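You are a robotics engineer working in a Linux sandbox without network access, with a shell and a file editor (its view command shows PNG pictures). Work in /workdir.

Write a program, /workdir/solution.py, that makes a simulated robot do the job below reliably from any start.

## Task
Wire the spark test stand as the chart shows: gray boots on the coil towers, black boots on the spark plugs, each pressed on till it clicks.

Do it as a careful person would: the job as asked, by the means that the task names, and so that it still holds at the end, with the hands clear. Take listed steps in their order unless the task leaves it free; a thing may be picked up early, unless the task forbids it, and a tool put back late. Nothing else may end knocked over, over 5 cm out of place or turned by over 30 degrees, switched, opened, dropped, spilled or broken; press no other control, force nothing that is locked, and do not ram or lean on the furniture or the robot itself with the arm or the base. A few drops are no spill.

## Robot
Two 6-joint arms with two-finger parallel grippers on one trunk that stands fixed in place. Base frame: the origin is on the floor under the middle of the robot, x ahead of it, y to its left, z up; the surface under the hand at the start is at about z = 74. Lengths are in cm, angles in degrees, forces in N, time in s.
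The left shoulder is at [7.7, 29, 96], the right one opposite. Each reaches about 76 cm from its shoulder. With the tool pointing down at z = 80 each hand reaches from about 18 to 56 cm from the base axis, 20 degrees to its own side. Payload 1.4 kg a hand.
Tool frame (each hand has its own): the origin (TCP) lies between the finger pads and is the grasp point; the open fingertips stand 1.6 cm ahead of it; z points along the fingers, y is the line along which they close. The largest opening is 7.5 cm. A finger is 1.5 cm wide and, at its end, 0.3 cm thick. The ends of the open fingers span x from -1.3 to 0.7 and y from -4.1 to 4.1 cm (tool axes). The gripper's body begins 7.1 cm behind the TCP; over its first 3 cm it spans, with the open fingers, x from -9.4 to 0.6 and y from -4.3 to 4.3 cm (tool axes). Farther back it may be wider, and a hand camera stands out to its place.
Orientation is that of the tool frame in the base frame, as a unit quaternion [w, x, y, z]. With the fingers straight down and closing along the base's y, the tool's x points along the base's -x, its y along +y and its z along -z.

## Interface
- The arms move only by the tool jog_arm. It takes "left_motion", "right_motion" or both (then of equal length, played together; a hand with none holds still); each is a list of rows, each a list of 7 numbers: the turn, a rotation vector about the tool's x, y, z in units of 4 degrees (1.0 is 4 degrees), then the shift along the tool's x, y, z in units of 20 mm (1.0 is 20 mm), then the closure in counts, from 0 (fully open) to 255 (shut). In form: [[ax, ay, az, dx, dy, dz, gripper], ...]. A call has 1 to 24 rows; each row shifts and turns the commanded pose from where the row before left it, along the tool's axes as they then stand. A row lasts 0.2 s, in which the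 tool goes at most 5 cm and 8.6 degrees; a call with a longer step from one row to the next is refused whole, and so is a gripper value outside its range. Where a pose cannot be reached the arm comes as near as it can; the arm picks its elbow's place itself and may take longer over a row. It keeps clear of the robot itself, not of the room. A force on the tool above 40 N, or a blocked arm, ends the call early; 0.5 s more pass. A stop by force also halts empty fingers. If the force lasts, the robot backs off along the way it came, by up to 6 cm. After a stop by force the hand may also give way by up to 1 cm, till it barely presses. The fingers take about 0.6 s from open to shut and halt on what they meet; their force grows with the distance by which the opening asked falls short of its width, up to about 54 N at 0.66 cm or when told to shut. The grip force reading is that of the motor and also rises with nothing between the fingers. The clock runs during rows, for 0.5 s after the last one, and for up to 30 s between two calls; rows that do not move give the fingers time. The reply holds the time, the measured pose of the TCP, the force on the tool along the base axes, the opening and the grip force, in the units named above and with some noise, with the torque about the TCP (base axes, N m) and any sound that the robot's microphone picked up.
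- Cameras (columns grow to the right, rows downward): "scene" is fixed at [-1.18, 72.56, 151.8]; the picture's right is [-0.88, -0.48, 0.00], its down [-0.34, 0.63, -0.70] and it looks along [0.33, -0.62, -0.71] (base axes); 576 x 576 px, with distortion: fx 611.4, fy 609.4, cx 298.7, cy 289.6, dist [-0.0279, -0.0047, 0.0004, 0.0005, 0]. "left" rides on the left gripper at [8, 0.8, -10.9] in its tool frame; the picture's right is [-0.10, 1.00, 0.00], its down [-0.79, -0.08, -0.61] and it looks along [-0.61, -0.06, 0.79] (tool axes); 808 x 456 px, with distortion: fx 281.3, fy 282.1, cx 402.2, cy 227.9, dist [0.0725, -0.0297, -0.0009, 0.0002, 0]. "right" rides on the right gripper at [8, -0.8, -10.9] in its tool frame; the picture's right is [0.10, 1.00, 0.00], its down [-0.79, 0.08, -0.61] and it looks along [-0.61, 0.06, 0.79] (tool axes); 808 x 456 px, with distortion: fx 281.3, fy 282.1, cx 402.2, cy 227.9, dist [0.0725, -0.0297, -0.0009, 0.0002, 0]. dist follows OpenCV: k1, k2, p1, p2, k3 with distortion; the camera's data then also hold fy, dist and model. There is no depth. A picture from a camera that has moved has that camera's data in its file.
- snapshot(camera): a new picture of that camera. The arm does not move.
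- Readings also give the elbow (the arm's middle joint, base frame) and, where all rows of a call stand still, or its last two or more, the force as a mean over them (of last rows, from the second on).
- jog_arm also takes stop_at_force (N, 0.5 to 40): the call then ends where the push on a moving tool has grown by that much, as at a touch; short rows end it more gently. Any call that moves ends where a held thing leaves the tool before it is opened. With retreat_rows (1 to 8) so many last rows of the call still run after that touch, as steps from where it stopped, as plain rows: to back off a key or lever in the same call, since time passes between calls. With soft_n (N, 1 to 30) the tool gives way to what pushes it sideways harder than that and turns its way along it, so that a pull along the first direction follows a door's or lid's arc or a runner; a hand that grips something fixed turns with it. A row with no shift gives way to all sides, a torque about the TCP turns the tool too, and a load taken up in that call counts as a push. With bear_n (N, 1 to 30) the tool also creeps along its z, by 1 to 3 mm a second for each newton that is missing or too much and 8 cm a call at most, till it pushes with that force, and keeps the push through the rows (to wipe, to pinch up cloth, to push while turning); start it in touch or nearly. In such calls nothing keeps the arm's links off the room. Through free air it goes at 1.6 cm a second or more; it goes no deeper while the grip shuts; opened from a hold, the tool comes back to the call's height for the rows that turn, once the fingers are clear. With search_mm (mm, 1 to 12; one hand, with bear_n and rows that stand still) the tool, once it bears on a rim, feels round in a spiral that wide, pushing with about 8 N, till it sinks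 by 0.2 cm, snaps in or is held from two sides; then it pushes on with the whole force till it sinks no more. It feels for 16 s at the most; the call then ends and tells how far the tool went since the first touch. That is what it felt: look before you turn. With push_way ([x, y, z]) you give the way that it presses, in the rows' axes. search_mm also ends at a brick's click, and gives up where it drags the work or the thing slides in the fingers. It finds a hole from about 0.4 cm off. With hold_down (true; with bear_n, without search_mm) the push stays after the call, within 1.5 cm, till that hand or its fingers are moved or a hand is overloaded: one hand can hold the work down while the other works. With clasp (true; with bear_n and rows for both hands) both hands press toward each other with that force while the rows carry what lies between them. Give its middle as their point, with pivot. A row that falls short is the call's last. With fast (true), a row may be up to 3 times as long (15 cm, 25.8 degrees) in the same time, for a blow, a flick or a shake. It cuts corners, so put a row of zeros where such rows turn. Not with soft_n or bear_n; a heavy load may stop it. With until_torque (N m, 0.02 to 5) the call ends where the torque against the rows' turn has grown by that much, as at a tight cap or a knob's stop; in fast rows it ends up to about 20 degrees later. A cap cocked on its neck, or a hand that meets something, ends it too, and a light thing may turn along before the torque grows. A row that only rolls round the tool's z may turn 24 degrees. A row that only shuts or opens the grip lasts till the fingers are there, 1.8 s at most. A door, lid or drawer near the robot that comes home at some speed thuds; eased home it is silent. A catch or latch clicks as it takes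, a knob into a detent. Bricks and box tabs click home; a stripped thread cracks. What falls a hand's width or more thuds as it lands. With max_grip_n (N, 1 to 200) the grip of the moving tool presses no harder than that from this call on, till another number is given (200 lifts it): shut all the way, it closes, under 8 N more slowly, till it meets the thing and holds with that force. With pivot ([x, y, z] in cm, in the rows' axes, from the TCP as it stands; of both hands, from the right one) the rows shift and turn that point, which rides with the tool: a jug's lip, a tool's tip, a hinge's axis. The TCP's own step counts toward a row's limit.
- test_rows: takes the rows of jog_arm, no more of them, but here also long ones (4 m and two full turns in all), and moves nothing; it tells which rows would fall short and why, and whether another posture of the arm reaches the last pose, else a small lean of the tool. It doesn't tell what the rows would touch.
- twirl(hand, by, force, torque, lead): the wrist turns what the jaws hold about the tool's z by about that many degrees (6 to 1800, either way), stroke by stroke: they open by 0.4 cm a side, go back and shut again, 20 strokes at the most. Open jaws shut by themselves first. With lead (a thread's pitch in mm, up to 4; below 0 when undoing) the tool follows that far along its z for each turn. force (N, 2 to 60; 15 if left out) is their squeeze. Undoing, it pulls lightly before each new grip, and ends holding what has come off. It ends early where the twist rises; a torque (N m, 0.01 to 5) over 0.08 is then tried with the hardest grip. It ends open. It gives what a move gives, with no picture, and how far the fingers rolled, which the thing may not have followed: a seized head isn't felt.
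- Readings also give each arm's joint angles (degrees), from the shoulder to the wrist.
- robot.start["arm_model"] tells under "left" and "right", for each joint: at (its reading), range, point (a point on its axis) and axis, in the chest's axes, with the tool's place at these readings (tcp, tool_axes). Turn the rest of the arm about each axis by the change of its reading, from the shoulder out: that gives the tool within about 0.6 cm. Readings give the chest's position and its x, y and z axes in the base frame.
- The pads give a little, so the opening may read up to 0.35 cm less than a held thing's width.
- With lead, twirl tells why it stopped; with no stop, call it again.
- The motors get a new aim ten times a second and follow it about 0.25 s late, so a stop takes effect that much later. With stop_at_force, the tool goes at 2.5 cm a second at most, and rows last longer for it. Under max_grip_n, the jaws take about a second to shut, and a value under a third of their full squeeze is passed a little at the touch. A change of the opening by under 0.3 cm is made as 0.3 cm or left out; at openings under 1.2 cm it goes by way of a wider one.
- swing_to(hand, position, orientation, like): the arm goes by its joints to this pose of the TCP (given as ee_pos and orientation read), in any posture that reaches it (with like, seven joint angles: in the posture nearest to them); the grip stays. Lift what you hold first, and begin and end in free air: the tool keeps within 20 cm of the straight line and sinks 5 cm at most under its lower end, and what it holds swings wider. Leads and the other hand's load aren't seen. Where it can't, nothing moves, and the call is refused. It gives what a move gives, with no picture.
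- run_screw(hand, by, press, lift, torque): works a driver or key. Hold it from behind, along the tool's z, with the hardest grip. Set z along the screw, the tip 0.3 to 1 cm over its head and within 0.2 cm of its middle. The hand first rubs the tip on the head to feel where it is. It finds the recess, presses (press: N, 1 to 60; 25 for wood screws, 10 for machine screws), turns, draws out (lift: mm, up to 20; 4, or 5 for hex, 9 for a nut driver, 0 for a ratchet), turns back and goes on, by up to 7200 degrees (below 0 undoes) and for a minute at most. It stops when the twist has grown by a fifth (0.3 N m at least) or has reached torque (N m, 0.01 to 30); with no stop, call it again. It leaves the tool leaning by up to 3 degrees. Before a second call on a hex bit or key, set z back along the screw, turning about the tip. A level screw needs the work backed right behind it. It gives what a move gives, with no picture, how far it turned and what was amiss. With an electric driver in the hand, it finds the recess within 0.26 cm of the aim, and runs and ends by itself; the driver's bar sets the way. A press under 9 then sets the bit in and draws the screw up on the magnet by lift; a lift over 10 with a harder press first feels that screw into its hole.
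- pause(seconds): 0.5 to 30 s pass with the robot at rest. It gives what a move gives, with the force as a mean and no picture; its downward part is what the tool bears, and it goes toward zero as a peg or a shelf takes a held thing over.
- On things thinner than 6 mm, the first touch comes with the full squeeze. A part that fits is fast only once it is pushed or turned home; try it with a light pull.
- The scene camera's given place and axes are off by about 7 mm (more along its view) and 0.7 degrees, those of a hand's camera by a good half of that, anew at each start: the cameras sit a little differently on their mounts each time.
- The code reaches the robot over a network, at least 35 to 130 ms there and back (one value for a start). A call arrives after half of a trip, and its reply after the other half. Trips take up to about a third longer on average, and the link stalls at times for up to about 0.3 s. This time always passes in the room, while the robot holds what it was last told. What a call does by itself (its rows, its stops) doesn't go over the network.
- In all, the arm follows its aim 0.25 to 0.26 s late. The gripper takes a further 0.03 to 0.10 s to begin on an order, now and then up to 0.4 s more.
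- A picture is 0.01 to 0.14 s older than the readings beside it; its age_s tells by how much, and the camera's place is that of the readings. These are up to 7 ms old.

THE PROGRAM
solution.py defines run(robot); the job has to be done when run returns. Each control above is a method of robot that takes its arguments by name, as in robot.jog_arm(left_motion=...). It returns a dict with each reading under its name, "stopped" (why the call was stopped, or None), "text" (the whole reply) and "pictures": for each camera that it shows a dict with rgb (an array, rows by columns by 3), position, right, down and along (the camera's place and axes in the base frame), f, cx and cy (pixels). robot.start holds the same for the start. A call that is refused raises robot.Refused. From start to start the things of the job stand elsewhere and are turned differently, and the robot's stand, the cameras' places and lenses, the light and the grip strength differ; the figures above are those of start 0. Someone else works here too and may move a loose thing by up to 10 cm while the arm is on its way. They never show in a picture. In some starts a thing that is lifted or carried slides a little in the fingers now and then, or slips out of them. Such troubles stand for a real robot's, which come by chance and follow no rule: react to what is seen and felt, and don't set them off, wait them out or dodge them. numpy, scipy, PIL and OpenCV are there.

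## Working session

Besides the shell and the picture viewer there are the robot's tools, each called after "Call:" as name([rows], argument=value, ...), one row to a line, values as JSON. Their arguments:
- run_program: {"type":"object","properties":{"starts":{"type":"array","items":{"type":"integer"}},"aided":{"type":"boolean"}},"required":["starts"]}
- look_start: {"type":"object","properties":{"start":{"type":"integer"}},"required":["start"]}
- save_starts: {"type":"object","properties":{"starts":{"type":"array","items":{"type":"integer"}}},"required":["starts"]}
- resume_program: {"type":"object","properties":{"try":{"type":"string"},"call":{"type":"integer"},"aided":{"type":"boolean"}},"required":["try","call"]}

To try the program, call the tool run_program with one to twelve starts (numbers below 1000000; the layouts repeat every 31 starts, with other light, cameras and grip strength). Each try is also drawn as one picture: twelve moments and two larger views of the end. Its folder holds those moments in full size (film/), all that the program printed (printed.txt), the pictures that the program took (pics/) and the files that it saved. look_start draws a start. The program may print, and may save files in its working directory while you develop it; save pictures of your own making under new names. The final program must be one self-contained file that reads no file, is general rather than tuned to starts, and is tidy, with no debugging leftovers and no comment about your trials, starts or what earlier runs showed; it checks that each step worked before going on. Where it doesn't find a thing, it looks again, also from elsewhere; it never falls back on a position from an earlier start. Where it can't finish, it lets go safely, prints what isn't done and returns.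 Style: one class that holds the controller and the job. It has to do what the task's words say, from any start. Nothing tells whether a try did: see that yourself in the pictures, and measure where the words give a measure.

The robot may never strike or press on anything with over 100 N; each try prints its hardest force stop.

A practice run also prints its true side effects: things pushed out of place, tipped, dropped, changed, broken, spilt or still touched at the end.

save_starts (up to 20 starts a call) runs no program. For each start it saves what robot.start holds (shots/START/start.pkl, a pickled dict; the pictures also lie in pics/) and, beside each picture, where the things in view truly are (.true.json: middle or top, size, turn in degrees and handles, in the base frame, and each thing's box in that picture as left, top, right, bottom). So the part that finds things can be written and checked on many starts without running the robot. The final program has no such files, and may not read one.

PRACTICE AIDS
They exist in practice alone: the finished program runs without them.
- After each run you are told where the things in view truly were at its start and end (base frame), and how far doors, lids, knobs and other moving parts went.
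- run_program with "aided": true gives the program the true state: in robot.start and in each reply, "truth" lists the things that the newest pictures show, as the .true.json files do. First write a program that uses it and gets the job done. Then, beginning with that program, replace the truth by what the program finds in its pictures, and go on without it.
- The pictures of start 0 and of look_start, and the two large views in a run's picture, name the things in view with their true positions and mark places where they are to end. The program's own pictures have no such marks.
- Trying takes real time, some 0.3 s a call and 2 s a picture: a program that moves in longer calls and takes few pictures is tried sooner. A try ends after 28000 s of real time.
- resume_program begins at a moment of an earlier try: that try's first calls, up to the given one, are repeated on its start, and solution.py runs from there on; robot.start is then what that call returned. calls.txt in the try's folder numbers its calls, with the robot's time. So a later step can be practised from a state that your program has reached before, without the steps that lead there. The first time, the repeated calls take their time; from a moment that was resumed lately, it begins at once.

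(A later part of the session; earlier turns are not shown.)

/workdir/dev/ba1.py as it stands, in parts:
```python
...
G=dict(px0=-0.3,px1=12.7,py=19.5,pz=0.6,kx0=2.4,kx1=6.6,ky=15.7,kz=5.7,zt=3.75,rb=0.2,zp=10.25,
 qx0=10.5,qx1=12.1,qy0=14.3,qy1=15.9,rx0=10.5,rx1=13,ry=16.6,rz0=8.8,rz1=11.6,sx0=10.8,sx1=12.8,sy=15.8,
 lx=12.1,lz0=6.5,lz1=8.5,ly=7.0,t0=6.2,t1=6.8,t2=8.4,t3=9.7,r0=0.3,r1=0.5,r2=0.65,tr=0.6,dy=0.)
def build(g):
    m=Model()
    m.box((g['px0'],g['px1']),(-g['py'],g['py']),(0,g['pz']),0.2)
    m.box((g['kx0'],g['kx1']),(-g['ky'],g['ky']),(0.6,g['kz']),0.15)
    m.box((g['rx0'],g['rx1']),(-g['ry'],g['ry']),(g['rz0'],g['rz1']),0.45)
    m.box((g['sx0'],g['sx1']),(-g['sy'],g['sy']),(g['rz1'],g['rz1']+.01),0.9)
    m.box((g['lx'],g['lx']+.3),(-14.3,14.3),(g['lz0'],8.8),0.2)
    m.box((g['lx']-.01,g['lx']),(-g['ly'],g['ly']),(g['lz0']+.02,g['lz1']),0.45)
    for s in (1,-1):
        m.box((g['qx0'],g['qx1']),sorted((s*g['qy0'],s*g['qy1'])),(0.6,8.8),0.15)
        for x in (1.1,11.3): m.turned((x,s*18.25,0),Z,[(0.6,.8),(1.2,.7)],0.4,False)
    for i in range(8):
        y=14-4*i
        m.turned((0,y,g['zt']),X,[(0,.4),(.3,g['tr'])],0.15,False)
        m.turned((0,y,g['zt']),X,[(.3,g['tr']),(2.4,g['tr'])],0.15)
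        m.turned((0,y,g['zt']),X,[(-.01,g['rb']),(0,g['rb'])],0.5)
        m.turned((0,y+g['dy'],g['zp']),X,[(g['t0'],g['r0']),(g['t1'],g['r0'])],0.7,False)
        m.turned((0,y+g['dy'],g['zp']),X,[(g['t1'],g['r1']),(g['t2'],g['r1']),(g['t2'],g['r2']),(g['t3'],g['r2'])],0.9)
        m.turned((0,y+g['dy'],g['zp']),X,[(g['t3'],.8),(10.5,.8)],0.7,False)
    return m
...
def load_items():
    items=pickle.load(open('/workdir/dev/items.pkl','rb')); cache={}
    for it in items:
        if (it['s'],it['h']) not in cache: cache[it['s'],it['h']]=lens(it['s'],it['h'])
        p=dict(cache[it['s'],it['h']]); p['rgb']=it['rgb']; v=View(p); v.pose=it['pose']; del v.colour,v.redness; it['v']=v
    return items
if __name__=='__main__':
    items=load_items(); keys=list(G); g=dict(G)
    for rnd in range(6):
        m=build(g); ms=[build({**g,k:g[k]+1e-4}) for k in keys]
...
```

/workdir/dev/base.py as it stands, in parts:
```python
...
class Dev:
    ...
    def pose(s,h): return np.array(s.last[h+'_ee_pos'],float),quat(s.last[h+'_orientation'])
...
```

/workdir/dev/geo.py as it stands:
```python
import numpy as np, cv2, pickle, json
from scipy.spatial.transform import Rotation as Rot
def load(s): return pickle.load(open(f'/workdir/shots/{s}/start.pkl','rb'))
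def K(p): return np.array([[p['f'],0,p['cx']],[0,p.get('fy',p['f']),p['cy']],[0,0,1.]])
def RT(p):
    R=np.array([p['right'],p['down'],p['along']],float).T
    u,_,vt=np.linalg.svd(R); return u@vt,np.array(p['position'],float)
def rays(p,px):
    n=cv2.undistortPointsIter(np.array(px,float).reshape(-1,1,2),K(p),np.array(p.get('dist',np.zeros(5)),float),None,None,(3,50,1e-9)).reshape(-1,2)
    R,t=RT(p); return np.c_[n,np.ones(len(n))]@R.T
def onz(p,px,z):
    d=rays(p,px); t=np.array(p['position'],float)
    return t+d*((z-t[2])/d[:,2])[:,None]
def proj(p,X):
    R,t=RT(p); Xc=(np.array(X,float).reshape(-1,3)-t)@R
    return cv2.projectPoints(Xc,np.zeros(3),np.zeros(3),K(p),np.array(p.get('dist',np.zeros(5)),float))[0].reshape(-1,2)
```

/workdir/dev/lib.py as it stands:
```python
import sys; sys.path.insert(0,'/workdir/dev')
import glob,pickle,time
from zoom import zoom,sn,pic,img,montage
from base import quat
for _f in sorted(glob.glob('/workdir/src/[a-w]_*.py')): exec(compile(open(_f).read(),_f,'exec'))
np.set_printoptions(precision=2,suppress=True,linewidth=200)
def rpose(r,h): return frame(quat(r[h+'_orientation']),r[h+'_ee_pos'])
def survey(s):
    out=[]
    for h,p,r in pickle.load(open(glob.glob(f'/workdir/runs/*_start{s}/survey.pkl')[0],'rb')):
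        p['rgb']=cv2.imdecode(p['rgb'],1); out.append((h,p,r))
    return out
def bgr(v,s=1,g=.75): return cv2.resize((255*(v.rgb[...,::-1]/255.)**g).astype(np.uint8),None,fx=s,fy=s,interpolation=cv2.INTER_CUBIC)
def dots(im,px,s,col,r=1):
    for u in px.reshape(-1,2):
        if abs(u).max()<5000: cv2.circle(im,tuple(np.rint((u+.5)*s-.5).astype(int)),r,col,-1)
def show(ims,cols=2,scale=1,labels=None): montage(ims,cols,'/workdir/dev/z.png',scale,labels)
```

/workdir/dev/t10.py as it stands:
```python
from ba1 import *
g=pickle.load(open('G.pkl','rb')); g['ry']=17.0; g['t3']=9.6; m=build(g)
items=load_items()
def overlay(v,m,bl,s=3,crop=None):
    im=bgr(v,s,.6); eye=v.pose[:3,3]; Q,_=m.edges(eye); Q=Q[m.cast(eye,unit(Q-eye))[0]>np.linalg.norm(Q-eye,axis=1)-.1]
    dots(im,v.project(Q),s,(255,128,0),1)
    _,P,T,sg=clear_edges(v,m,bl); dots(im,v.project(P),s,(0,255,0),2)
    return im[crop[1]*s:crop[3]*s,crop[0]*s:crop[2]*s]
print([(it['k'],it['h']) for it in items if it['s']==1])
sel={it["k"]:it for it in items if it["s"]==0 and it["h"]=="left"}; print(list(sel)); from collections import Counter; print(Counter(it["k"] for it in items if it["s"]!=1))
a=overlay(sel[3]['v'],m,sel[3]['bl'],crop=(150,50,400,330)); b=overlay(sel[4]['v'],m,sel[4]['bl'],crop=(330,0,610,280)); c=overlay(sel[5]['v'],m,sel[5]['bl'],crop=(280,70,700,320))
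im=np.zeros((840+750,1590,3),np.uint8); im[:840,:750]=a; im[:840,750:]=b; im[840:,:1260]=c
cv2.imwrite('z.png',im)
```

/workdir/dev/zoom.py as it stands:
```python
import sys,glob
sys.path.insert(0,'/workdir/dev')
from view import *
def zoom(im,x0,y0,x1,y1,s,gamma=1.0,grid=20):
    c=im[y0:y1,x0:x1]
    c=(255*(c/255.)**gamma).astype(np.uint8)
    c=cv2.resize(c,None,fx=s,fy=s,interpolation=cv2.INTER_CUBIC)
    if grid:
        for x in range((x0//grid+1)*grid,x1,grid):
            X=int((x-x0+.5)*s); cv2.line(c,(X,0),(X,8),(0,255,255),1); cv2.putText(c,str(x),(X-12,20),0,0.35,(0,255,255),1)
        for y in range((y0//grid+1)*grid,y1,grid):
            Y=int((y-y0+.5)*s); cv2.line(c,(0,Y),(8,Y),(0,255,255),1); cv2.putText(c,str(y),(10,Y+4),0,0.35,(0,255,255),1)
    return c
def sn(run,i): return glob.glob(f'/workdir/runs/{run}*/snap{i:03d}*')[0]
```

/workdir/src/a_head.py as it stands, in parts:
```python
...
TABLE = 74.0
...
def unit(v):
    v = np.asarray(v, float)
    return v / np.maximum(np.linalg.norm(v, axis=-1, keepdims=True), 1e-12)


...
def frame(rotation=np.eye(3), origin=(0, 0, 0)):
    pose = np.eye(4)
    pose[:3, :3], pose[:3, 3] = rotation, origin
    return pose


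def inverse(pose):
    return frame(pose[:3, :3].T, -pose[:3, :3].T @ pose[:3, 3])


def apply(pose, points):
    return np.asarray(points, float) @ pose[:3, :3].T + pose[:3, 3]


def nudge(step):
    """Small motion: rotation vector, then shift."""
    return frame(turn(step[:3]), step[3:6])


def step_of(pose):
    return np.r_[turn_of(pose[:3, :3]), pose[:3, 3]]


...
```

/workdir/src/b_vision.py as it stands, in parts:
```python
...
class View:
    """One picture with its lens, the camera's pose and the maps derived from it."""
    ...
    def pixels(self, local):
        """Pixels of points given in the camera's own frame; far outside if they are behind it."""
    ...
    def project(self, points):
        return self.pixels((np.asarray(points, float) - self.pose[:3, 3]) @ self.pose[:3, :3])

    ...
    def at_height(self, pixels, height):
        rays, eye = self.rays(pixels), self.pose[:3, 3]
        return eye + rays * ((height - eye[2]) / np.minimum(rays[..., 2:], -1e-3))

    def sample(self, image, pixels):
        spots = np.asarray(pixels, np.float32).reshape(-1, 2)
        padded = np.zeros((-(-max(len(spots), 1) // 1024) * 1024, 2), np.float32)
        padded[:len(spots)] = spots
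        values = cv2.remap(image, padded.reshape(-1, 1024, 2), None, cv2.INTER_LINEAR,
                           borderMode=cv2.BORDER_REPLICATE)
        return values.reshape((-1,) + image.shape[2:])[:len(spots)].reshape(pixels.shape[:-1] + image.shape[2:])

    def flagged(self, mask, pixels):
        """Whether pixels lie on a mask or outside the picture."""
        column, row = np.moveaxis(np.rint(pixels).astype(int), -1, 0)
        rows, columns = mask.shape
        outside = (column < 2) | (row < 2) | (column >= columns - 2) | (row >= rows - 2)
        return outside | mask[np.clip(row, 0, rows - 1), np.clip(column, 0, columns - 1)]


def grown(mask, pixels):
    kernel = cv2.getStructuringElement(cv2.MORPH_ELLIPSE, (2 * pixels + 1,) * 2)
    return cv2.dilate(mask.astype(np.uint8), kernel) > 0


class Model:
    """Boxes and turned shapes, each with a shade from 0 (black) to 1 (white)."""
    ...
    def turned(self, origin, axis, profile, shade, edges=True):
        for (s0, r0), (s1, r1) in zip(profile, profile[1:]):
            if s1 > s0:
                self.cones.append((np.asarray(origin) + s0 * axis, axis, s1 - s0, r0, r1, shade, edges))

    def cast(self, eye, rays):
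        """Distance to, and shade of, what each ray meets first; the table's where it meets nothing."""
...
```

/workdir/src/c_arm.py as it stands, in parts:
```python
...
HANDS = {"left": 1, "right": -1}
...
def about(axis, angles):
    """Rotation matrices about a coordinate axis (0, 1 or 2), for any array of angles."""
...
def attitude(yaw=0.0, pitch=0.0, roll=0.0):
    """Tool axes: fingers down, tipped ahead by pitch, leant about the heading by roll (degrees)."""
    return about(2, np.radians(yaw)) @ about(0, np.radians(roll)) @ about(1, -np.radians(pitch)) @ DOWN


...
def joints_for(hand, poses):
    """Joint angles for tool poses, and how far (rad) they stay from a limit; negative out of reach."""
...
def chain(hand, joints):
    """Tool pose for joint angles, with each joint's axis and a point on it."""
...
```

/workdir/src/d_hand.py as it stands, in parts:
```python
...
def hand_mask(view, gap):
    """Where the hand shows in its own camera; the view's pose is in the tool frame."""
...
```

View /workdir/dev/z.png

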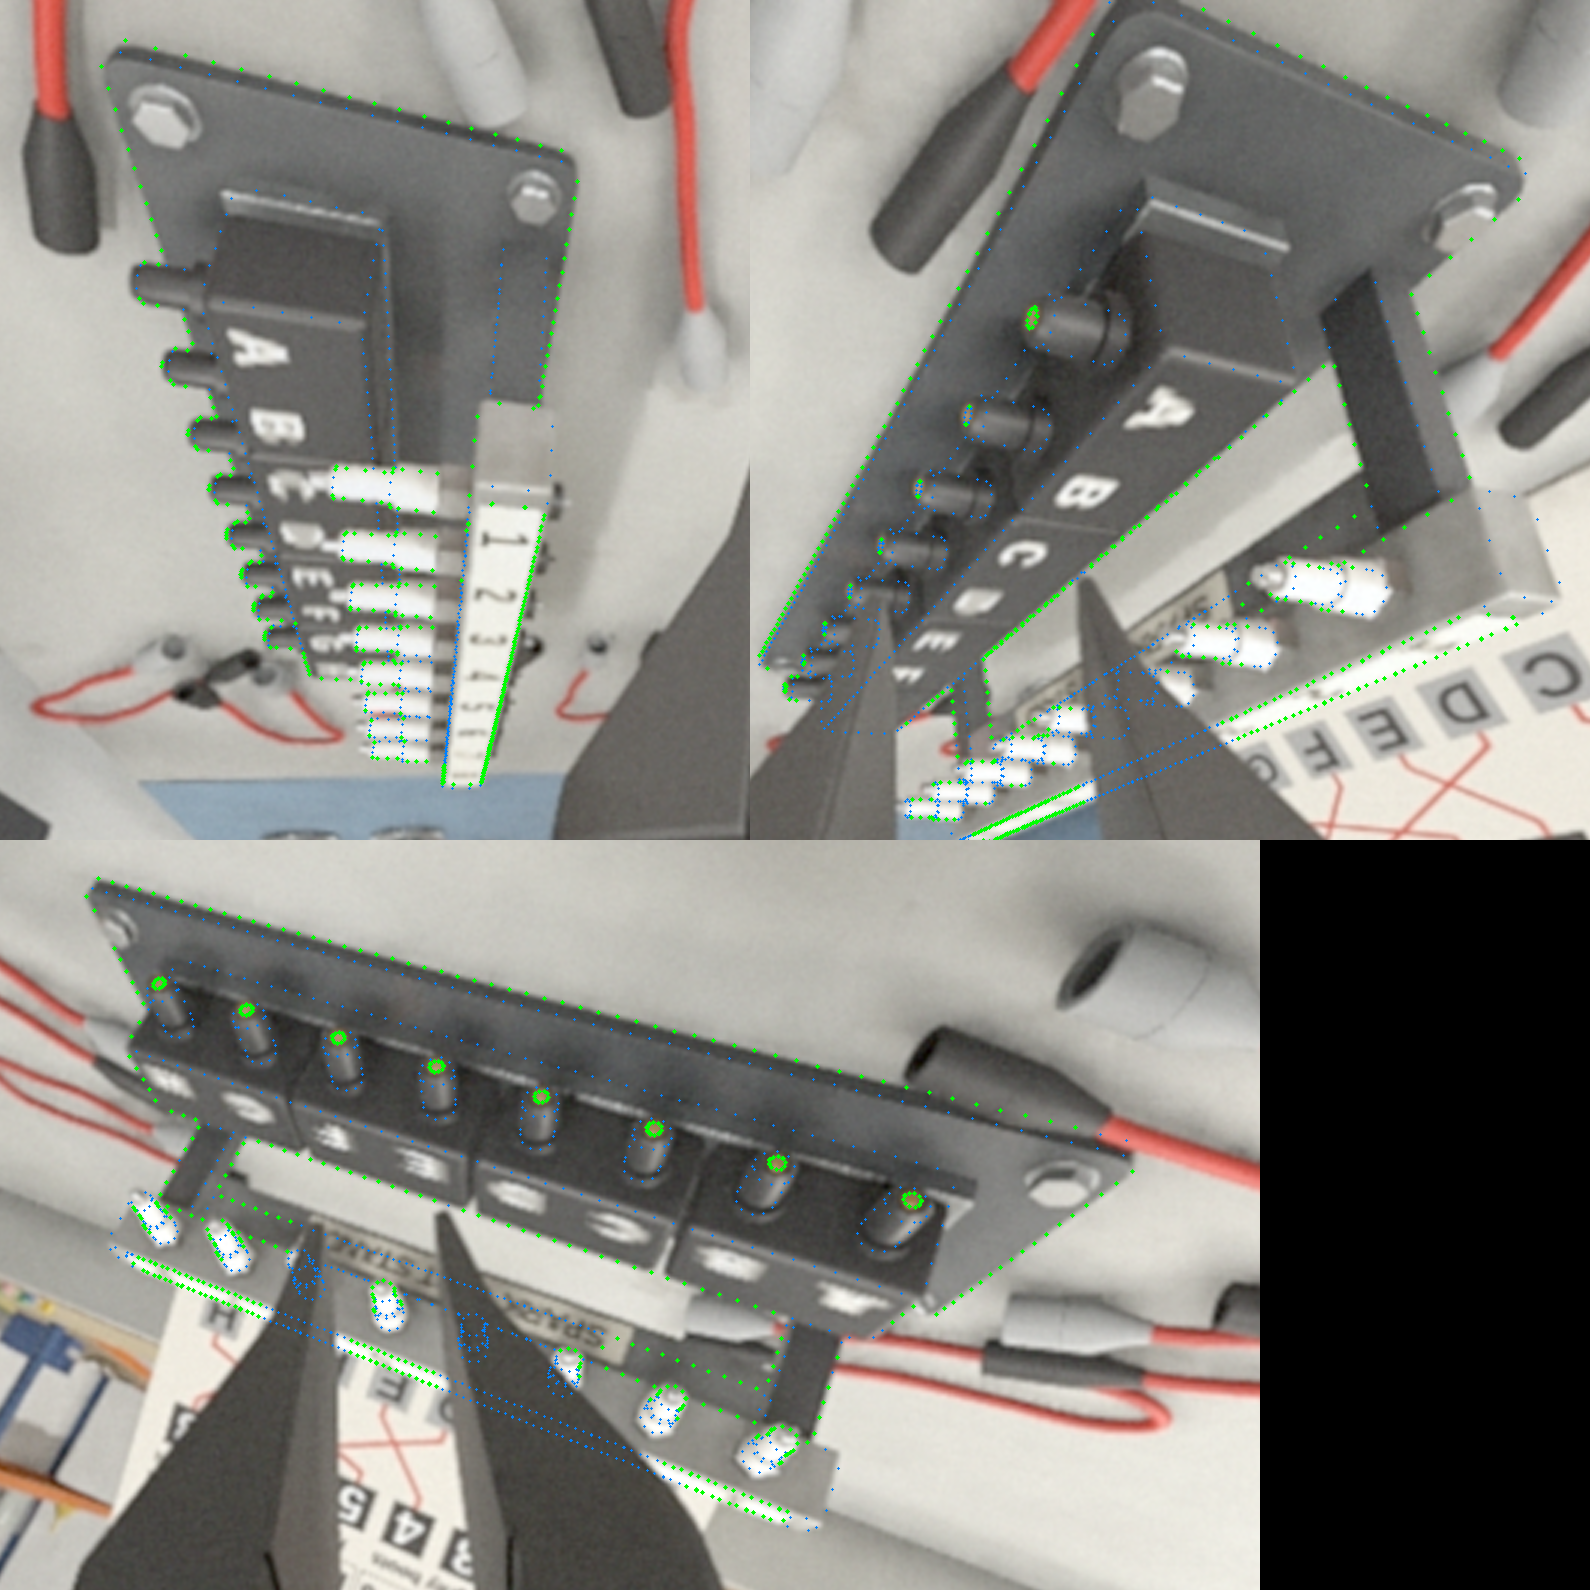

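```bash
cd /workdir/dev; python - <<'E'
s=open('ba1.py').read()
s=s.replace("(g['rz1'],g['rz1']+.01),0.9)","(g['rz1'],g['rz1']+.01),0.85,False)").replace("m.box((g['sx0'],g['sx1']),","m.box((g['rx0'],g['rx1']),")
s=s.replace("if __name__=='__main__':\n","if __name__=='__main__':\n    G=pickle.load(open('G.pkl','rb')); G.update(lx=10.7,lz0=6.4,lz1=8.4,ly=7.2,ry=17,t3=9.6)\n")
open('ba1.py','w').write(s)
E
python ba1.py | tail -3; python t10.py >/dev/null; python - <<'E'
import cv2
im=cv2.imread('/workdir/dev/z.png'); cv2.imwrite('/workdir/dev/z.png',im[1050:1590,:1260])
E
```

```text
4 0.8548574359605596 0.44350003685890776 {'px0': -0.29, 'px1': 12.91, 'py': 19.51, 'pz': 0.61, 'kx0': 2.42, 'kx1': 6.72, 'ky': 15.75, 'kz': 5.62, 'zt': 3.75, 'rb': 0.24, 'zp': 10.43, 'qx0': 10.66, 'qx1': 12.2, 'qy0': 14.07, 'qy1': 15.95, 'rx0': 10.45, 'rx1': 12.45, 'ry': 16.99, 'rz0': 8.82, 'rz1': 11.79, 'sx0': 10.4, 'sx1': 12.53, 'sy': 16.04, 'lx': 10.64, 'lz0': 6.32, 'lz1': 8.38, 'ly': 8.03, 't0': 6.2, 't1': 6.51, 't2': 8.16, 't3': 9.6, 'r0': 0.3, 'r1': 0.46, 'r2': 0.58, 'tr': 0.63, 'dy': 0.02}
5 0.8572273966415379 0.40352090596330165 {'px0': -0.29, 'px1': 12.91, 'py': 19.51, 'pz': 0.61, 'kx0': 2.43, 'kx1': 6.72, 'ky': 15.75, 'kz': 5.61, 'zt': 3.75, 'rb': 0.24, 'zp': 10.42, 'qx0': 10.66, 'qx1': 12.2, 'qy0': 14.07, 'qy1': 15.95, 'rx0': 10.46, 'rx1': 12.46, 'ry': 16.98, 'rz0': 8.81, 'rz1': 11.78, 'sx0': 10.4, 'sx1': 12.53, 'sy': 16.04, 'lx': 10.64, 'lz0': 6.32, 'lz1': 8.37, 'ly': 8.04, 't0': 6.2, 't1': 6.51, 't2': 8.19, 't3': 9.6, 'r0': 0.3, 'r1': 0.47, 'r2': 0.6, 'tr': 0.63, 'dy': 0.01}
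{'px0': 0.006, 'px1': 0.015, 'py': 0.009, 'pz': 0.014, 'kx0': 0.013, 'kx1': 0.015, 'ky': 0.014, 'kz': 0.01, 'zt': 0.007, 'rb': 0.001, 'zp': 0.008, 'qx0': 0.014, 'qx1': 0.015, 'qy0': 0.012, 'qy1': 0.011, 'rx0': 0.015, 'rx1': 0.026, 'ry': 0.055, 'rz0': 0.011, 'rz1': 0.01, 'sx0': 0.3, 'sx1': 0.3, 'sy': 0.3, 'lx': 0.015, 'lz0': 0.011, 'lz1': 0.009, 'ly': 0.014, 't0': 0.3, 't1': 0.011, 't2': 0.022, 't3': 0.3, 'r0': 0.3, 'r1': 0.003, 'r2': 0.003, 'tr': 0.007, 'dy': 0.005}
```

View /workdir/dev/z.png

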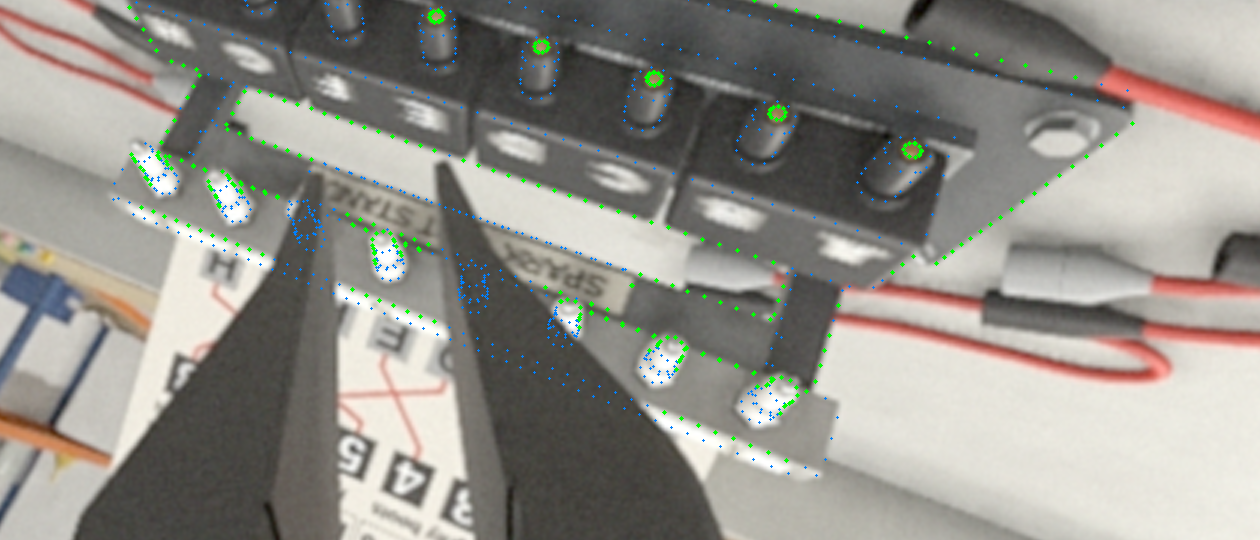

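```bash
cd /workdir/dev; cat > arm0.py <<'E'
from lib import *
from scipy.optimize import least_squares
items=[it for it in pickle.load(open('items.pkl','rb')) if not (it['s']==1 and it['k'] in (('005',18),('010',0)))]
starts=sorted({it['s'] for it in items})
def torques(h,q):
    T,A,P=chain(h,q); com=apply(T,[-3.5,0,-10.0])
    pts=[(P[1]+P[2])/2,(P[2]+P[3])/2,P[4],com]; ms=[1.4,1.0,.5,.7]; first=[1,2,3,5]
    return np.array([sum(m*np.cross(A[j],p-P[j])@(-9.81*Z)/100 for p,m,f in zip(pts,ms,first) if f>=j) for j in range(6)])
for it in items:
    it['q']=joints_for(it['h'],it['T'])[0]; it['tau']=torques(it['h'],it['q']); it['T0']=chain(it['h'],it['q'])[0]
if __name__=='__main__':
  print(np.array([it['tau'] for it in items[:6]]))
  def res(x,mode,raw=False):
    glob=x[:18]; out=[]; pri=[glob[:6]/(.02 if 'sag' in mode else 1e-6),glob[6:12]/(.02 if 'play' in mode else 1e-6),glob[12:]/np.repeat([.01,.2],3)/(1 if 'gm' in mode else 1e-6)]
    for i,s in enumerate(starts):
        b=x[18+27*i:18+27*(i+1)]; St=frame(about(2,b[2]),[b[0],b[1],74])
        for j,h in enumerate(HANDS):
            a=b[3+12*j:15+12*j]; pri+=[a[:6]/.03,a[6:]/np.repeat([.005,.07],3)]
            for it in items:
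                if it['s']==s and it['h']==h:
                    dq=a[:6]+glob[:6]*it['tau']+glob[6:12]*np.tanh(it['tau']/.05)
                    T=chain(h,it['q']+dq)[0]@inverse(it['T0'])@it['T']
                    e=step_of(inverse(T@it['M']@nudge(a[6:]+glob[12:]))@St@it['pose']@inverse(it['M']@nudge(a[6:]+glob[12:]))@it['M']@nudge(a[6:]+glob[12:]))
                    out.append(e)
    if raw: return np.array(out)
    return np.r_[(np.array(out)/np.repeat([.005,.15],3)).ravel(),np.concatenate(pri)]
  x=np.zeros(18+27*len(starts))
  for i,s in enumerate(starts):
    it=[it for it in items if it['s']==s][0]; St=it['T']@it['M']@inverse(it['pose']); x[18+27*i:18+27*i+2]=St[:2,3]
  from scipy.sparse import lil_matrix
  for mode in ([],['sag'],['sag','play'],['sag','play','gm']):
    for k in range(3):
        r=res(x,mode); J=np.array([(res(x+1e-6*e,mode)-r)/1e-6 for e in np.eye(len(x))]).T if k==0 else J
        w=1/np.sqrt(1+(r/3)**2); w[len(items)*6:]=1
        x-=np.linalg.lstsq(J*w[:,None],r*w,rcond=None)[0]
    e=res(x,mode,True); print(mode,'rms',np.sqrt((e**2).mean(0))*np.repeat([57.3,1],3),'mad',1.48*np.median(abs(e),0)*np.repeat([57.3,1],3),'\n sag',np.degrees(x[:6]),'play',np.degrees(x[6:12]),'gm',x[12:18]*np.repeat([57.3,1],3))
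  for i,s in enumerate(starts):
    b=x[18+27*i:18+27*(i+1)]; print(s,b[:2],round(np.degrees(b[2]),1),np.degrees(b[3:9]),np.degrees(b[15:21]),np.degrees(b[9:12]),b[12:15])
E
time python arm0.py
```

```text
[[ 0.    3.13  4.43  0.23 -0.03 -0.  ]
 [ 0.    3.54  4.01 -0.17 -0.01 -0.  ]
 [ 0.    9.17  4.32  0.11  0.09  0.  ]
 [ 0.    3.23  4.15  0.34  0.14  0.  ]
 [ 0.    0.84  4.8   0.79  0.03 -0.03]
 [ 0.    3.12  4.42  0.22 -0.04  0.  ]]
[] rms [0.4  0.22 0.27 0.54 0.22 0.38] mad [0.32 0.17 0.18 0.18 0.1  0.12] 
 sag [0. 0. 0. 0. 0. 0.] play [ 0. -0. -0.  0.  0.  0.] gm [ 0.  0. -0.  0.  0. -0.]
['sag'] rms [0.34 0.21 0.23 0.54 0.21 0.35] mad [0.28 0.19 0.19 0.12 0.13 0.09] 
 sag [0.   0.06 0.14 0.81 2.18 1.43] play [-0. -0. -0.  0.  0.  0.] gm [-0.  0. -0.  0.  0. -0.]
['sag', 'play'] rms [0.31 0.2  0.22 0.54 0.21 0.36] mad [0.24 0.18 0.2  0.14 0.13 0.08] 
 sag [0.   0.05 0.3  0.31 0.57 0.04] play [ 0.   -0.51 -1.21  0.17  0.19  0.69] gm [-0.  0. -0.  0. -0. -0.]
['sag', 'play', 'gm'] rms [0.3  0.2  0.23 0.52 0.2  0.37] mad [0.23 0.17 0.2  0.13 0.1  0.08] 
 sag [ 0.    0.04  0.25  0.03 -0.09  0.04] play [-0.   -0.47 -0.53  0.22  0.25  0.66] gm [-0.01  0.15 -0.15  0.02  0.09 -0.34]
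0 [36.08  6.9 ] -3.5 [ 3.03  0.16 -1.12 -2.34 -2.18 -1.23] [-2.71  0.31  0.41  5.01  1.68 -0.49] [ 0.18 -0.    0.02] [ 0.   -0.03 -0.04]
1 [41.3  -5.97] -0.4 [ 0.1   0.14  0.25 -1.69  0.43 -0.22] [ 0.22 -0.02  0.36 -1.74  0.11  0.64] [-0.11 -0.01 -0.05] [0.01 0.   0.24]
2 [41.56  3.33] -1.0 [ 0.9   0.27 -1.16 -1.37 -0.53 -1.13] [-0.51  0.19 -0.37  0.59  1.07 -1.98] [-0.2  -0.03  0.15] [-0.03 -0.04 -0.03]
3 [ 30.42 -10.74] 0.6 [-1.72  0.15  0.24  2.73 -1.18  2.54] [-0.98 -0.13 -0.02  0.96 -3.15  0.66] [ 0.02  0.21 -0.05] [ 0.03  0.07 -0.01]
5 [35.72 -1.94] -2.0 [ 1.67 -0.06 -0.46 -1.38 -0.87 -1.46] [-0.8   0.31 -0.1   2.63  2.66  1.15] [0.07 0.1  0.2 ] [-0.02 -0.   -0.01]
6 [40.79 -5.25] 0.9 [ 0.03 -0.69  0.27  1.65  2.84  1.75] [ 1.15  0.16 -0.83  0.26 -0.21 -2.34] [0.42 0.2  0.16] [-0.01  0.01 -0.02]
7 [40.32 -0.95] -0.1 [ 0.12  0.28 -0.41  2.02  0.03 -1.57] [ 0.13 -0.33 -0.11  1.65  0.13  0.4 ] [-0.57  0.03  0.09] [-0.01 -0.05 -0.04]
9 [44.79  3.88] -0.4 [ 0.54 -0.45  0.59  1.79 -0.27 -2.18] [ 2.24 -1.6   1.06  1.47 -0.5   2.95] [0.11 0.03 0.19] [-0.02 -0.02 -0.01]
10 [34.84  4.53] 1.6 [-1.28  0.3   0.26  4.02  0.25  3.1 ] [ 2.   -0.04 -0.05  0.35  1.26 -1.85] [ 0.14 -0.09 -0.2 ] [ 0.01 -0.    0.02]
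real	0m23.626s
user	0m24.232s
sys	0m0.184s
```

```bash
cd /workdir/dev; cat >> arm0.py <<'E'
  order=[it for s in starts for h in HANDS for it in items if it['s']==s and it['h']==h]
  for it,ee in zip(order,e):
    if np.abs(ee/np.repeat([.005,.15],3)).max()>2.6: print(it['s'],it['h'],it['k'],ee*np.repeat([57.3,1],3),np.degrees(it['q']).round(),it['tau'])
E
python arm0.py | tail -n +25
```

```text
3 left 5 [-0.21 -0.19 -0.18  0.58 -0.06 -0.07] [ 37. -32. 153.  21.  90.  43.] [ 0.    0.84  4.79  0.78  0.03 -0.03]
6 left 3 [ 0.79  0.14  0.05  0.21  0.64 -0.18] [ -9.  40.  63.  71.  71. -74.] [0.   9.13 4.32 0.11 0.09 0.  ]
6 right 1 [ 1.49  1.22  0.76 -0.5   1.14 -1.4 ] [  3.  -4. 114.  75.  91.  -7.] [ 0.    3.53  4.   -0.18 -0.01  0.  ]
6 right 2 [ 0.39 -0.06 -0.01 -0.14  0.63  0.01] [ -14.   22.   84.   75.   85. -104.] [ 0.    7.05  4.19 -0.01 -0.02  0.  ]
9 right 0 [ 0.3   0.04 -0.15  3.81  0.45  0.2 ] [ 38. -10. 117.  61.  99.  37.] [ 0.    3.12  4.42  0.22 -0.03  0.  ]
9 right 1 [-0.82 -0.11  0.55  3.29 -0.01  0.16] [  2.  -4. 114.  75.  91.  -7.] [ 0.    3.53  4.   -0.18 -0.01  0.  ]
9 right 3 [0.09 0.25 0.17 0.31 0.11 3.3 ] [ -9.  40.  63.  72.  71. -73.] [ 0.    9.16  4.31  0.11  0.09 -0.  ]
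9 right 5 [-1.    0.06 -1.   -0.13  0.02 -0.3 ] [ 36. -31. 153.  20.  90.  43.] [ 0.    0.87  4.79  0.79  0.03 -0.03]
```

```bash
cd /workdir/dev; cat > t11.py <<'E'
from lib import *
import geo
ims=[]
for s in (3,11):
    d=geo.load(s); v=View(d['pictures']['scene']); im=bgr(v,1.4,.6)
    for z,col in ((86,(0,255,0)),):
      for x0,x1 in ((-6,14),):
        P=np.array([[x,y,z] for x in np.arange(x0,x1+.1,2) for y in (-42,42)]+[[x,y,z] for x in (x0,x1) for y in np.arange(-42,43,2)]+[[x,42,zz] for x in (x0,x1) for zz in range(80,87)])
        dots(im,v.project(P),1.4,col,1)
    ims.append(im)
show(ims,2)
names=set()
import json
for f in glob.glob('/workdir/shots/*/pics/*.true.json'):
    for t in json.load(open(f))['things']: names.add(t['name'])
print(names)
E
python t11.py
```

```text
{'black boot', 'gray boot', 'red ignition lead'}
```

View /workdir/dev/z.png

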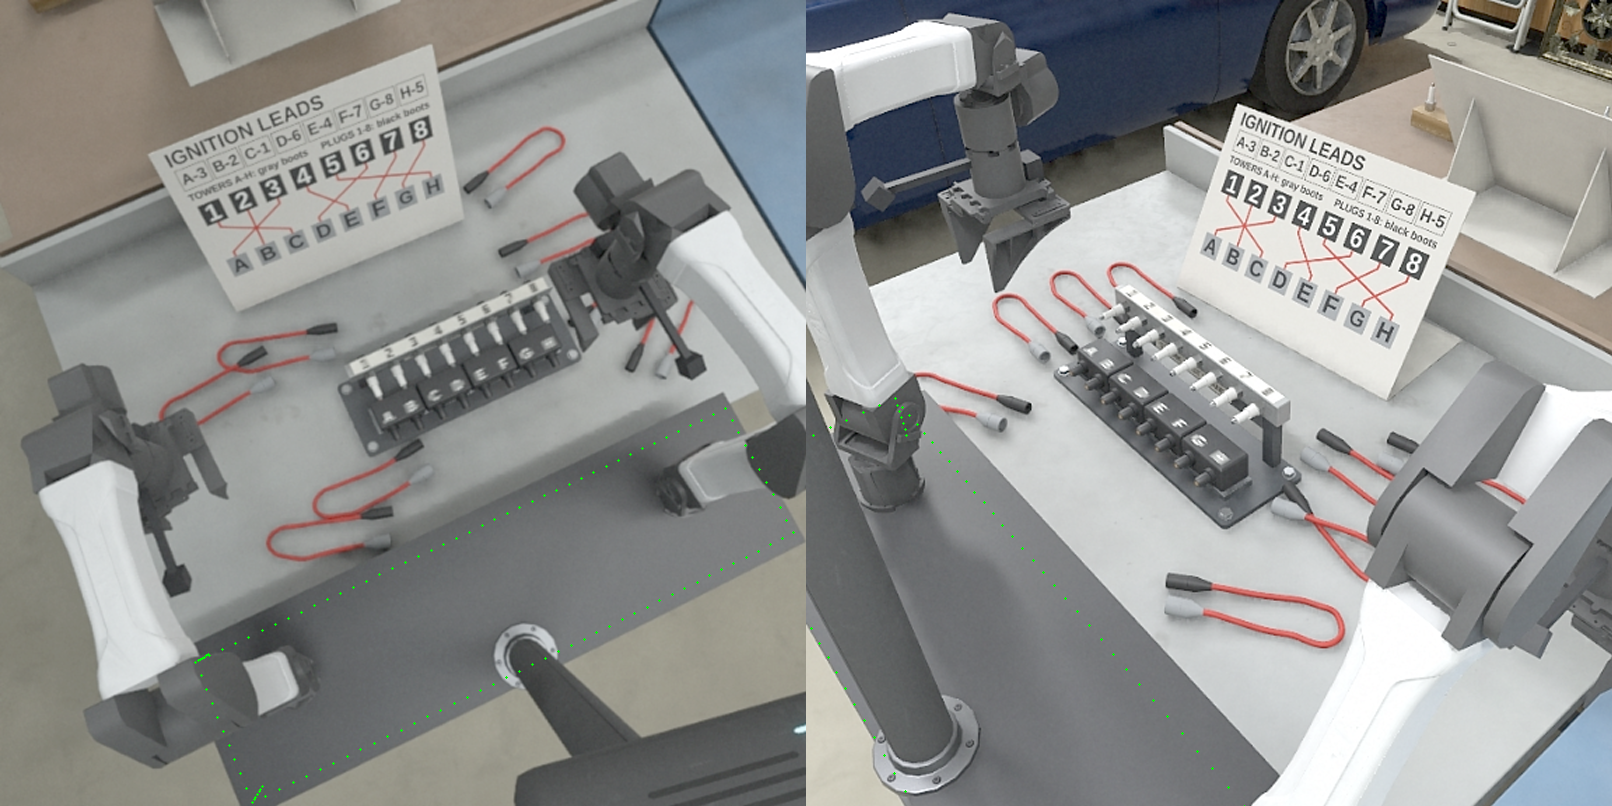

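```bash
cd /workdir/dev; cat > ../src/e_stand.py <<'E'


# ------------------------------------------------------------------- stand
# Stand frame: origin on the table under the middle of the tower tips, x along the towers and plugs.

COLUMNS = 14.0 - 4.0 * np.arange(8)
TOWER_Z, PLUG_Z, PLUG_X = 3.76, 10.35, 5.9


def stand_model():
    model = Model()
    model.box((-0.3, 12.9), (-19.5, 19.5), (0, 0.6), 0.2)
    model.box((2.42, 6.72), (-15.75, 15.75), (0.6, 5.6), 0.15)
    model.box((10.45, 12.45), (-17, 17), (8.8, 11.78), 0.45)
    model.box((10.45, 12.45), (-16, 16), (11.78, 11.79), 0.85, False)
    model.box((10.64, 10.9), (-14.1, 14.1), (6.3, 8.8), 0.2)
    model.box((10.63, 10.64), (-8, 8), (6.32, 8.38), 0.45)
    for side in (1, -1):
        model.box((10.66, 12.2), sorted((14.07 * side, 15.95 * side)), (0.6, 8.8), 0.15)
        for x in (1.1, 11.3):
            model.turned((x, 18.1 * side, 0), Z, [(0.6, 0.8), (1.2, 0.7)], 0.4, False)
    for y in COLUMNS:
        model.turned((0, y, TOWER_Z), X, [(-0.01, 0.24), (0, 0.24)], 0.5)
        model.turned((0, y, TOWER_Z), X, [(0, 0.4), (0.3, 0.62)], 0.15, False)
        model.turned((0, y, TOWER_Z), X, [(0.3, 0.62), (2.42, 0.62)], 0.15)
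        model.turned((0, y, PLUG_Z), X, [(PLUG_X, 0.3), (6.48, 0.3)], 0.7, False)
        model.turned((0, y, PLUG_Z), X, [(6.48, 0.47), (8.15, 0.47), (8.15, 0.6), (9.6, 0.6)], 0.9)
        model.turned((0, y, PLUG_Z), X, [(9.6, 0.8), (10.45, 0.8)], 0.6, False)
    return model


def correlation(view, level, blocked, pixels, shades):
    """For each row of pixels, how well the picture's shades there go with the expected ones."""
    used = ~view.flagged(blocked, pixels)
    seen, known = (used * (values - (used * values).sum(1, keepdims=True) / (used.sum(1, keepdims=True) + 1e-9))
                   for values in (view.sample(level, pixels), np.log(shades)))
    return (seen * known).sum(1) / np.sqrt((seen ** 2).sum(1) * (known ** 2).sum(1) + 1e-9), used.mean(1)


def find_stand(view, model, blocked):
    """The stand's pose on the table that matches the picture's shades best, and their correlation."""
    eye, level = view.pose[:3, 3], cv2.GaussianBlur(np.log(view.light + 15), (0, 0), 1.5)
    aims = np.array([(x, y, 0) for x in np.arange(-3, 15, 2.0) for y in np.linspace(-23, 23, 17)]
                    + [(x, y, 11.6) for x in (11.3, 12.2) for y in np.linspace(-15, 15, 16)])

    def search(middle, spans, counts):
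        local_eye = about(2, -middle[2]) @ (eye - [middle[0], middle[1], TABLE])
        rays = unit(aims - local_eye)
        reach, shades = model.cast(local_eye, rays)
        points = local_eye + rays * np.minimum(reach, -local_eye[2] / rays[:, 2])[:, None]
        trials = middle + np.array(list(itertools.product(*(np.linspace(-s, s, n) for s, n in zip(spans, counts)))))
        placed = points @ about(2, -trials[:, 2]) + np.c_[trials[:, :2], np.full(len(trials), TABLE)][:, None]
        score, share = correlation(view, level, blocked, view.project(placed), shades)
        score *= np.minimum(share / 0.6, 1)
        return score.max(), tuple(trials[score.argmax()])

    _, best = max(search(np.array([39.0, y, 0.0]), (15, 12, 0.3), (25, 21, 7)) for y in (-25, 0, 25))
    match, best = search(np.array(best), (2.5, 2.5, 0.1), (11, 11, 9))
    return frame(about(2, best[2]), [best[0], best[1], TABLE]), match


def home_in(view, model, blocked, covariance):
    """Bring a view that may be far off near to the stand by its shades; returns their correlation."""
    eye, random = view.pose[:3, 3], np.random.default_rng(0)
    aims = random.uniform([-3, -23, 0], [15, 23, 0], (700, 3))
    aims[:250] = random.uniform([6, -18, 10], [13, 18, 11.6], (250, 3))
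    aims = aims[~view.flagged(blocked, view.project(aims))]
    if len(aims) < 60:
        return 0.0
    rays = unit(aims - eye)
    reach, shades = model.cast(eye, rays)
    reach = np.minimum(reach, -eye[2] / np.minimum(rays[:, 2], -1e-3))
    near = reach < np.linalg.norm(aims - eye, axis=1) + 22
    local, shades = apply(inverse(view.pose), eye + rays * reach[:, None])[near], shades[near]
    level = cv2.GaussianBlur(np.log(view.light + 15), (0, 0), 2)
    stiffness, mean, spread = np.linalg.inv(covariance), np.zeros(6), covariance
    for count in (900, 400, 300, 300):
        steps = random.multivariate_normal(mean, spread, count)
        steps[0] = mean
        moved = (local - steps[:, None, 3:]) @ Rotation.from_rotvec(steps[:, :3]).as_matrix()
        score, share = correlation(view, level, blocked, view.pixels(moved), shades)
        merit = score * np.minimum(share / 0.7, 1) - 0.003 * ((steps @ stiffness) * steps).sum(1)
        best = np.argsort(-merit)[:24]
        mean, spread = steps[best[:8]].mean(axis=0), 1.3 * np.cov(steps[best].T) + 0.005 * covariance
    view.pose = view.pose @ nudge(steps[best[0]])
    return float(score[best[0]])
E
cat > t12.py <<'E'
from lib import *
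import geo
m=stand_model()
def plane(s,a,b):
    v=View(geo.load(s)['pictures']['scene']); r=v.rays(np.array([a,b])/1.4); n=unit(np.cross(*r)); return n,n@v.pose[:3,3]
A=[plane(3,(195,645),(725,392)),plane(11,(194,480),(471,775)),plane(0,(288*1.4,462*1.4),(340*1.4,365*1.4))]
print('platform x,z',np.linalg.lstsq(np.array([n[[0,2]] for n,d in A]),np.array([d for n,d in A]),rcond=None)[0],[n for n,d in A])
v=View(geo.load(3)['pictures']['scene']); print(v.at_height(np.array([725,392])/1.4,88))
out={}
for s in range(31):
    d=geo.load(s); res=[]
    for c in ('scene','left','right'):
        v=View(d['pictures'][c]); bl=grown(v.red,2)
        if c!='scene':
            T=rpose(d,c); v.pose=inverse(T)@v.read; bl|=grown(hand_mask(v,7.5),6); v.pose=v.read
        St,q=find_stand(v,m,bl); res.append((round(float(q),2),St[:2,3].round(0).tolist()))
    print(s,res,d['left_ee_pos'],d['right_ee_pos'])
E
python t12.py
```

```text
platform x,z [16.56 90.93] [array([-1.  , -0.  ,  0.01]), array([-0.94, -0.01, -0.35]), array([-0.97, -0.05, -0.24])]
[ 16.11 -42.24  88.  ]
0 [(0.84, [36.0, 9.0]), (0.89, [35.0, 12.0]), (0.82, [40.0, 6.0])] [30.49, 13.52, 101.05] [26.73, -45.18, 100.7]
1 [(0.88, [40.0, -6.0]), (0.89, [41.0, -6.0]), (0.87, [41.0, -7.0])] [27.27, 2.44, 101.03] [31.12, -24.22, 101.03]
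2 [(0.88, [39.0, 7.0]), (0.91, [40.0, 6.0]), (0.84, [42.0, 3.0])] [25.41, 9.92, 101.02] [30.14, -14.58, 101.04]
3 [(0.83, [32.0, -10.0]), (0.86, [30.0, -11.0]), (0.84, [30.0, -13.0])] [30.91, 29.88, 101.02] [29.03, -26.79, 101.02]
4 [(0.84, [33.0, -11.0]), (0.88, [30.0, -9.0]), (0.9, [30.0, -10.0])] [27.2, 1.89, 100.99] [30.06, -25.6, 101.01]
5 [(0.79, [37.0, -1.0]), (0.88, [36.0, 0.0]), (0.81, [37.0, 2.0])] [26.3, 7.25, 101.04] [28.65, -17.22, 100.99]
6 [(0.81, [42.0, -13.0]), (0.9, [43.0, -8.0]), (0.89, [42.0, -7.0])] [28.51, 42.54, 100.65] [30.95, -24.49, 101.02]
7 [(0.91, [42.0, 0.0]), (0.89, [42.0, -2.0]), (0.88, [42.0, 0.0])] [26.21, 7.8, 101.02] [30.09, -14.76, 101.02]
8 [(0.74, [35.0, -14.0]), (0.93, [35.0, -4.0]), (0.86, [34.0, -6.0])] [29.13, 41.69, 100.86] [30.1, -25.52, 101.03]
9 [(0.77, [46.0, 5.0]), (0.9, [46.0, 12.0]), (0.81, [44.0, 0.0])] [25.47, 47.14, 100.89] [26.58, -45.19, 100.84]
10 [(0.91, [36.0, 5.0]), (0.88, [36.0, 8.0]), (0.84, [37.0, 4.0])] [26.29, 46.25, 101.02] [29.67, -15.38, 101.03]
11 [(0.88, [37.0, 26.0]), (0.92, [35.0, 28.0]), (0.5, [43.0, 3.0])] [26.02, 40.39, 101.01] [39.98, -30.05, 88.39]
12 [(0.86, [36.0, 4.0]), (0.84, [34.0, 2.0]), (0.69, [36.0, 11.0])] [26.49, 45.95, 101.05] [25.86, -46.7, 101.03]
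13 [(0.8, [39.0, 10.0]), (0.9, [37.0, 10.0]), (0.85, [40.0, 12.0])] [28.41, 17.59, 101.01] [25.75, -9.39, 101.0]
14 [(0.67, [35.0, 16.0]), (0.9, [33.0, 11.0]), (0.85, [33.0, 6.0])] [23.26, 49.04, 100.99] [28.27, -42.84, 100.82]
15 [(0.79, [36.0, -8.0]), (0.9, [35.0, -6.0]), (0.82, [38.0, -4.0])] [28.97, 41.95, 100.99] [29.22, -16.23, 101.02]
16 [(0.74, [33.0, 14.0]), (0.88, [30.0, 10.0]), (0.79, [32.0, 10.0])] [29.2, 16.02, 101.01] [26.53, -6.56, 101.02]
17 [(0.82, [41.0, 8.0]), (0.84, [42.0, 7.0]), (0.84, [39.0, 6.0])] [31.92, 23.25, 101.01] [28.4, -42.68, 100.93]
18 [(0.68, [34.0, -2.0]), (0.86, [36.0, -1.0]), (0.72, [36.0, 0.0])] [25.62, 9.45, 101.02] [23.76, -48.62, 100.97]
19 [(0.83, [36.0, -11.0]), (0.86, [34.0, -5.0]), (0.92, [35.0, -11.0])] [30.07, 39.41, 100.88] [32.59, -27.81, 101.02]
20 [(0.87, [36.0, 3.0]), (0.86, [35.0, 5.0]), (0.86, [37.0, 5.0])] [30.37, 13.79, 101.02] [24.39, -12.47, 103.38]
21 [(0.65, [34.0, -4.0]), (0.83, [32.0, 11.0]), (0.76, [39.0, 5.0])] [23.64, 48.73, 100.94] [27.98, -43.13, 100.7]
22 [(0.88, [33.0, -7.0]), (0.9, [27.0, -6.0]), (0.85, [31.0, -6.0])] [29.04, 41.54, 101.02] [30.79, -24.78, 101.02]
23 [(0.76, [42.0, -2.0]), (0.88, [34.0, 2.0]), (0.85, [38.0, -4.0])] [27.74, 43.9, 101.04] [27.68, -18.63, 101.05]
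24 [(0.88, [36.0, 11.0]), (0.9, [35.0, 10.0]), (0.9, [38.0, 7.0])] [30.29, 13.98, 101.03] [27.24, -44.36, 100.93]
25 [(0.93, [30.0, -0.0]), (0.91, [31.0, -2.0]), (0.9, [32.0, -1.0])] [26.17, 7.96, 101.01] [29.75, -15.14, 101.02]
26 [(0.89, [36.0, -5.0]), (0.92, [35.0, -5.0]), (0.87, [36.0, -6.0])] [27.15, 2.88, 101.04] [32.9, -27.69, 101.0]
27 [(0.76, [36.0, -2.0]), (0.9, [34.0, -1.0]), (0.87, [35.0, 1.0])] [26.45, 7.02, 101.03] [30.14, -14.6, 101.03]
28 [(0.9, [31.0, 3.0]), (0.87, [32.0, 1.0]), (0.85, [28.0, 5.0])] [26.26, 7.49, 101.05] [25.62, -46.87, 100.99]
29 [(0.63, [37.0, -4.0]), (0.84, [35.0, -3.0]), (0.83, [37.0, 1.0])] [27.82, 43.74, 100.84] [28.38, -17.61, 101.0]
30 [(0.71, [35.0, -8.0]), (0.83, [40.0, -13.0]), (0.85, [35.0, -5.0])] [28.1, 2.56, 100.88] [28.8, -16.78, 101.04]
```

```bash
cd /workdir; cat > dev/e9.py <<'E'
def run(robot):
    d=Dev(robot); h='left'; log=open('log.txt','w')
    for y,z,a in [(0,78.7,(0,0)),(0,78.7,(0,15)),(0,78.7,(0,30)),(0,78.7,(0,45)),(0,78.7,(0,60)),(-10,78.7,(0,30)),(-10,85.3,(0,10)),(-10,85.3,(0,30)),(-10,75.9,(0,30)),(5,75.9,(-90,30)),(-15,78.7,(180,0)),(5,78.7,(0,30,-35))]:
        c=d.cmd[h]; R=attitude(*a)
        rows=d.rows(h,[36,y,z],R,step=99,turn=999)
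        for k in range(1,24): rows+=d.rows(h,[36-k,y,z],R)
        d.cmd[h]=c
        r=robot.test_rows(left_motion=rows)
        m=[joints_for(h,frame(R,[36-k,y,z]))[1] for k in range(24)]
        print(y,z,a,'ik ok rows',[k+1 for k in range(24) if m[k]>0][-1:],r['text'][:700],file=log)
E
cat src/a_head.py src/c_arm.py dev/base.py dev/e9.py > solution.py
```

```text
(no output)
```

Call:
run_program(starts=[3])

```text
start 3: the program ran to its end; ended at 1 s after 12 calls; force stops 0; side effects: none; picture: runs/012_start3/film.png
truly, at the start (base frame, cm): red ignition lead middle [22.9, 21.6, 74.5]; gray boot middle [18.2, 12.7, 75.0], turned 11.0 degrees; black boot middle [22.3, 11.0, 74.9], turned 163.0 degrees; red ignition lead middle [32.1, -48.2, 74.5]; gray boot middle [24.2, -42.1, 75.0], turned 44.0 degrees; black boot middle [27.5, -38.5, 74.9], turned 55.0 degrees; red ignition lead middle [26.6, 12.2, 74.5]; gray boot middle [24.8, 2.1, 75.1], turned 51.0 degrees; black boot middle [29.3, 2.2, 74.9], turned 136.0 degrees; red ignition lead middle [41.6, -43.1, 74.9]; gray boot middle [36.2, -35.1, 75.0], turned -140.0 degrees; black boot middle [37.8, -33.6, 74.9], turned -144.0 degrees; red ignition lead middle [54.5, 17.3, 74.5]; gray boot middle [49.8, 8.4, 75.0], turned 46.0 degrees; black boot middle [53.9, 6.7, 74.9], turned -10.0 degrees; red ignition lead middle [51.3, -39.2, 74.5]
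truly, at the end (base frame, cm): red ignition lead middle [22.9, 21.6, 74.5]; gray boot middle [18.2, 12.7, 75.0], turned 11.0 degrees; black boot middle [22.3, 11.0, 74.9], turned 163.0 degrees; red ignition lead middle [32.1, -48.2, 74.5]; gray boot middle [24.2, -42.1, 75.0], turned 44.0 degrees; black boot middle [27.5, -38.5, 74.9], turned 55.0 degrees; red ignition lead middle [26.6, 12.2, 74.5]; gray boot middle [24.8, 2.1, 75.1], turned 51.0 degrees; black boot middle [29.3, 2.2, 74.9], turned 136.0 degrees; red ignition lead middle [41.6, -43.1, 74.9]; gray boot middle [36.2, -35.1, 75.0], turned -140.0 degrees; black boot middle [37.8, -33.6, 74.9], turned -144.0 degrees; red ignition lead middle [54.5, 17.3, 74.5]; gray boot middle [49.8, 8.4, 75.0], turned 46.0 degrees; black boot middle [53.9, 6.7, 74.9], turned -10.0 degrees; red ignition lead middle [51.3, -39.2, 74.5]
```

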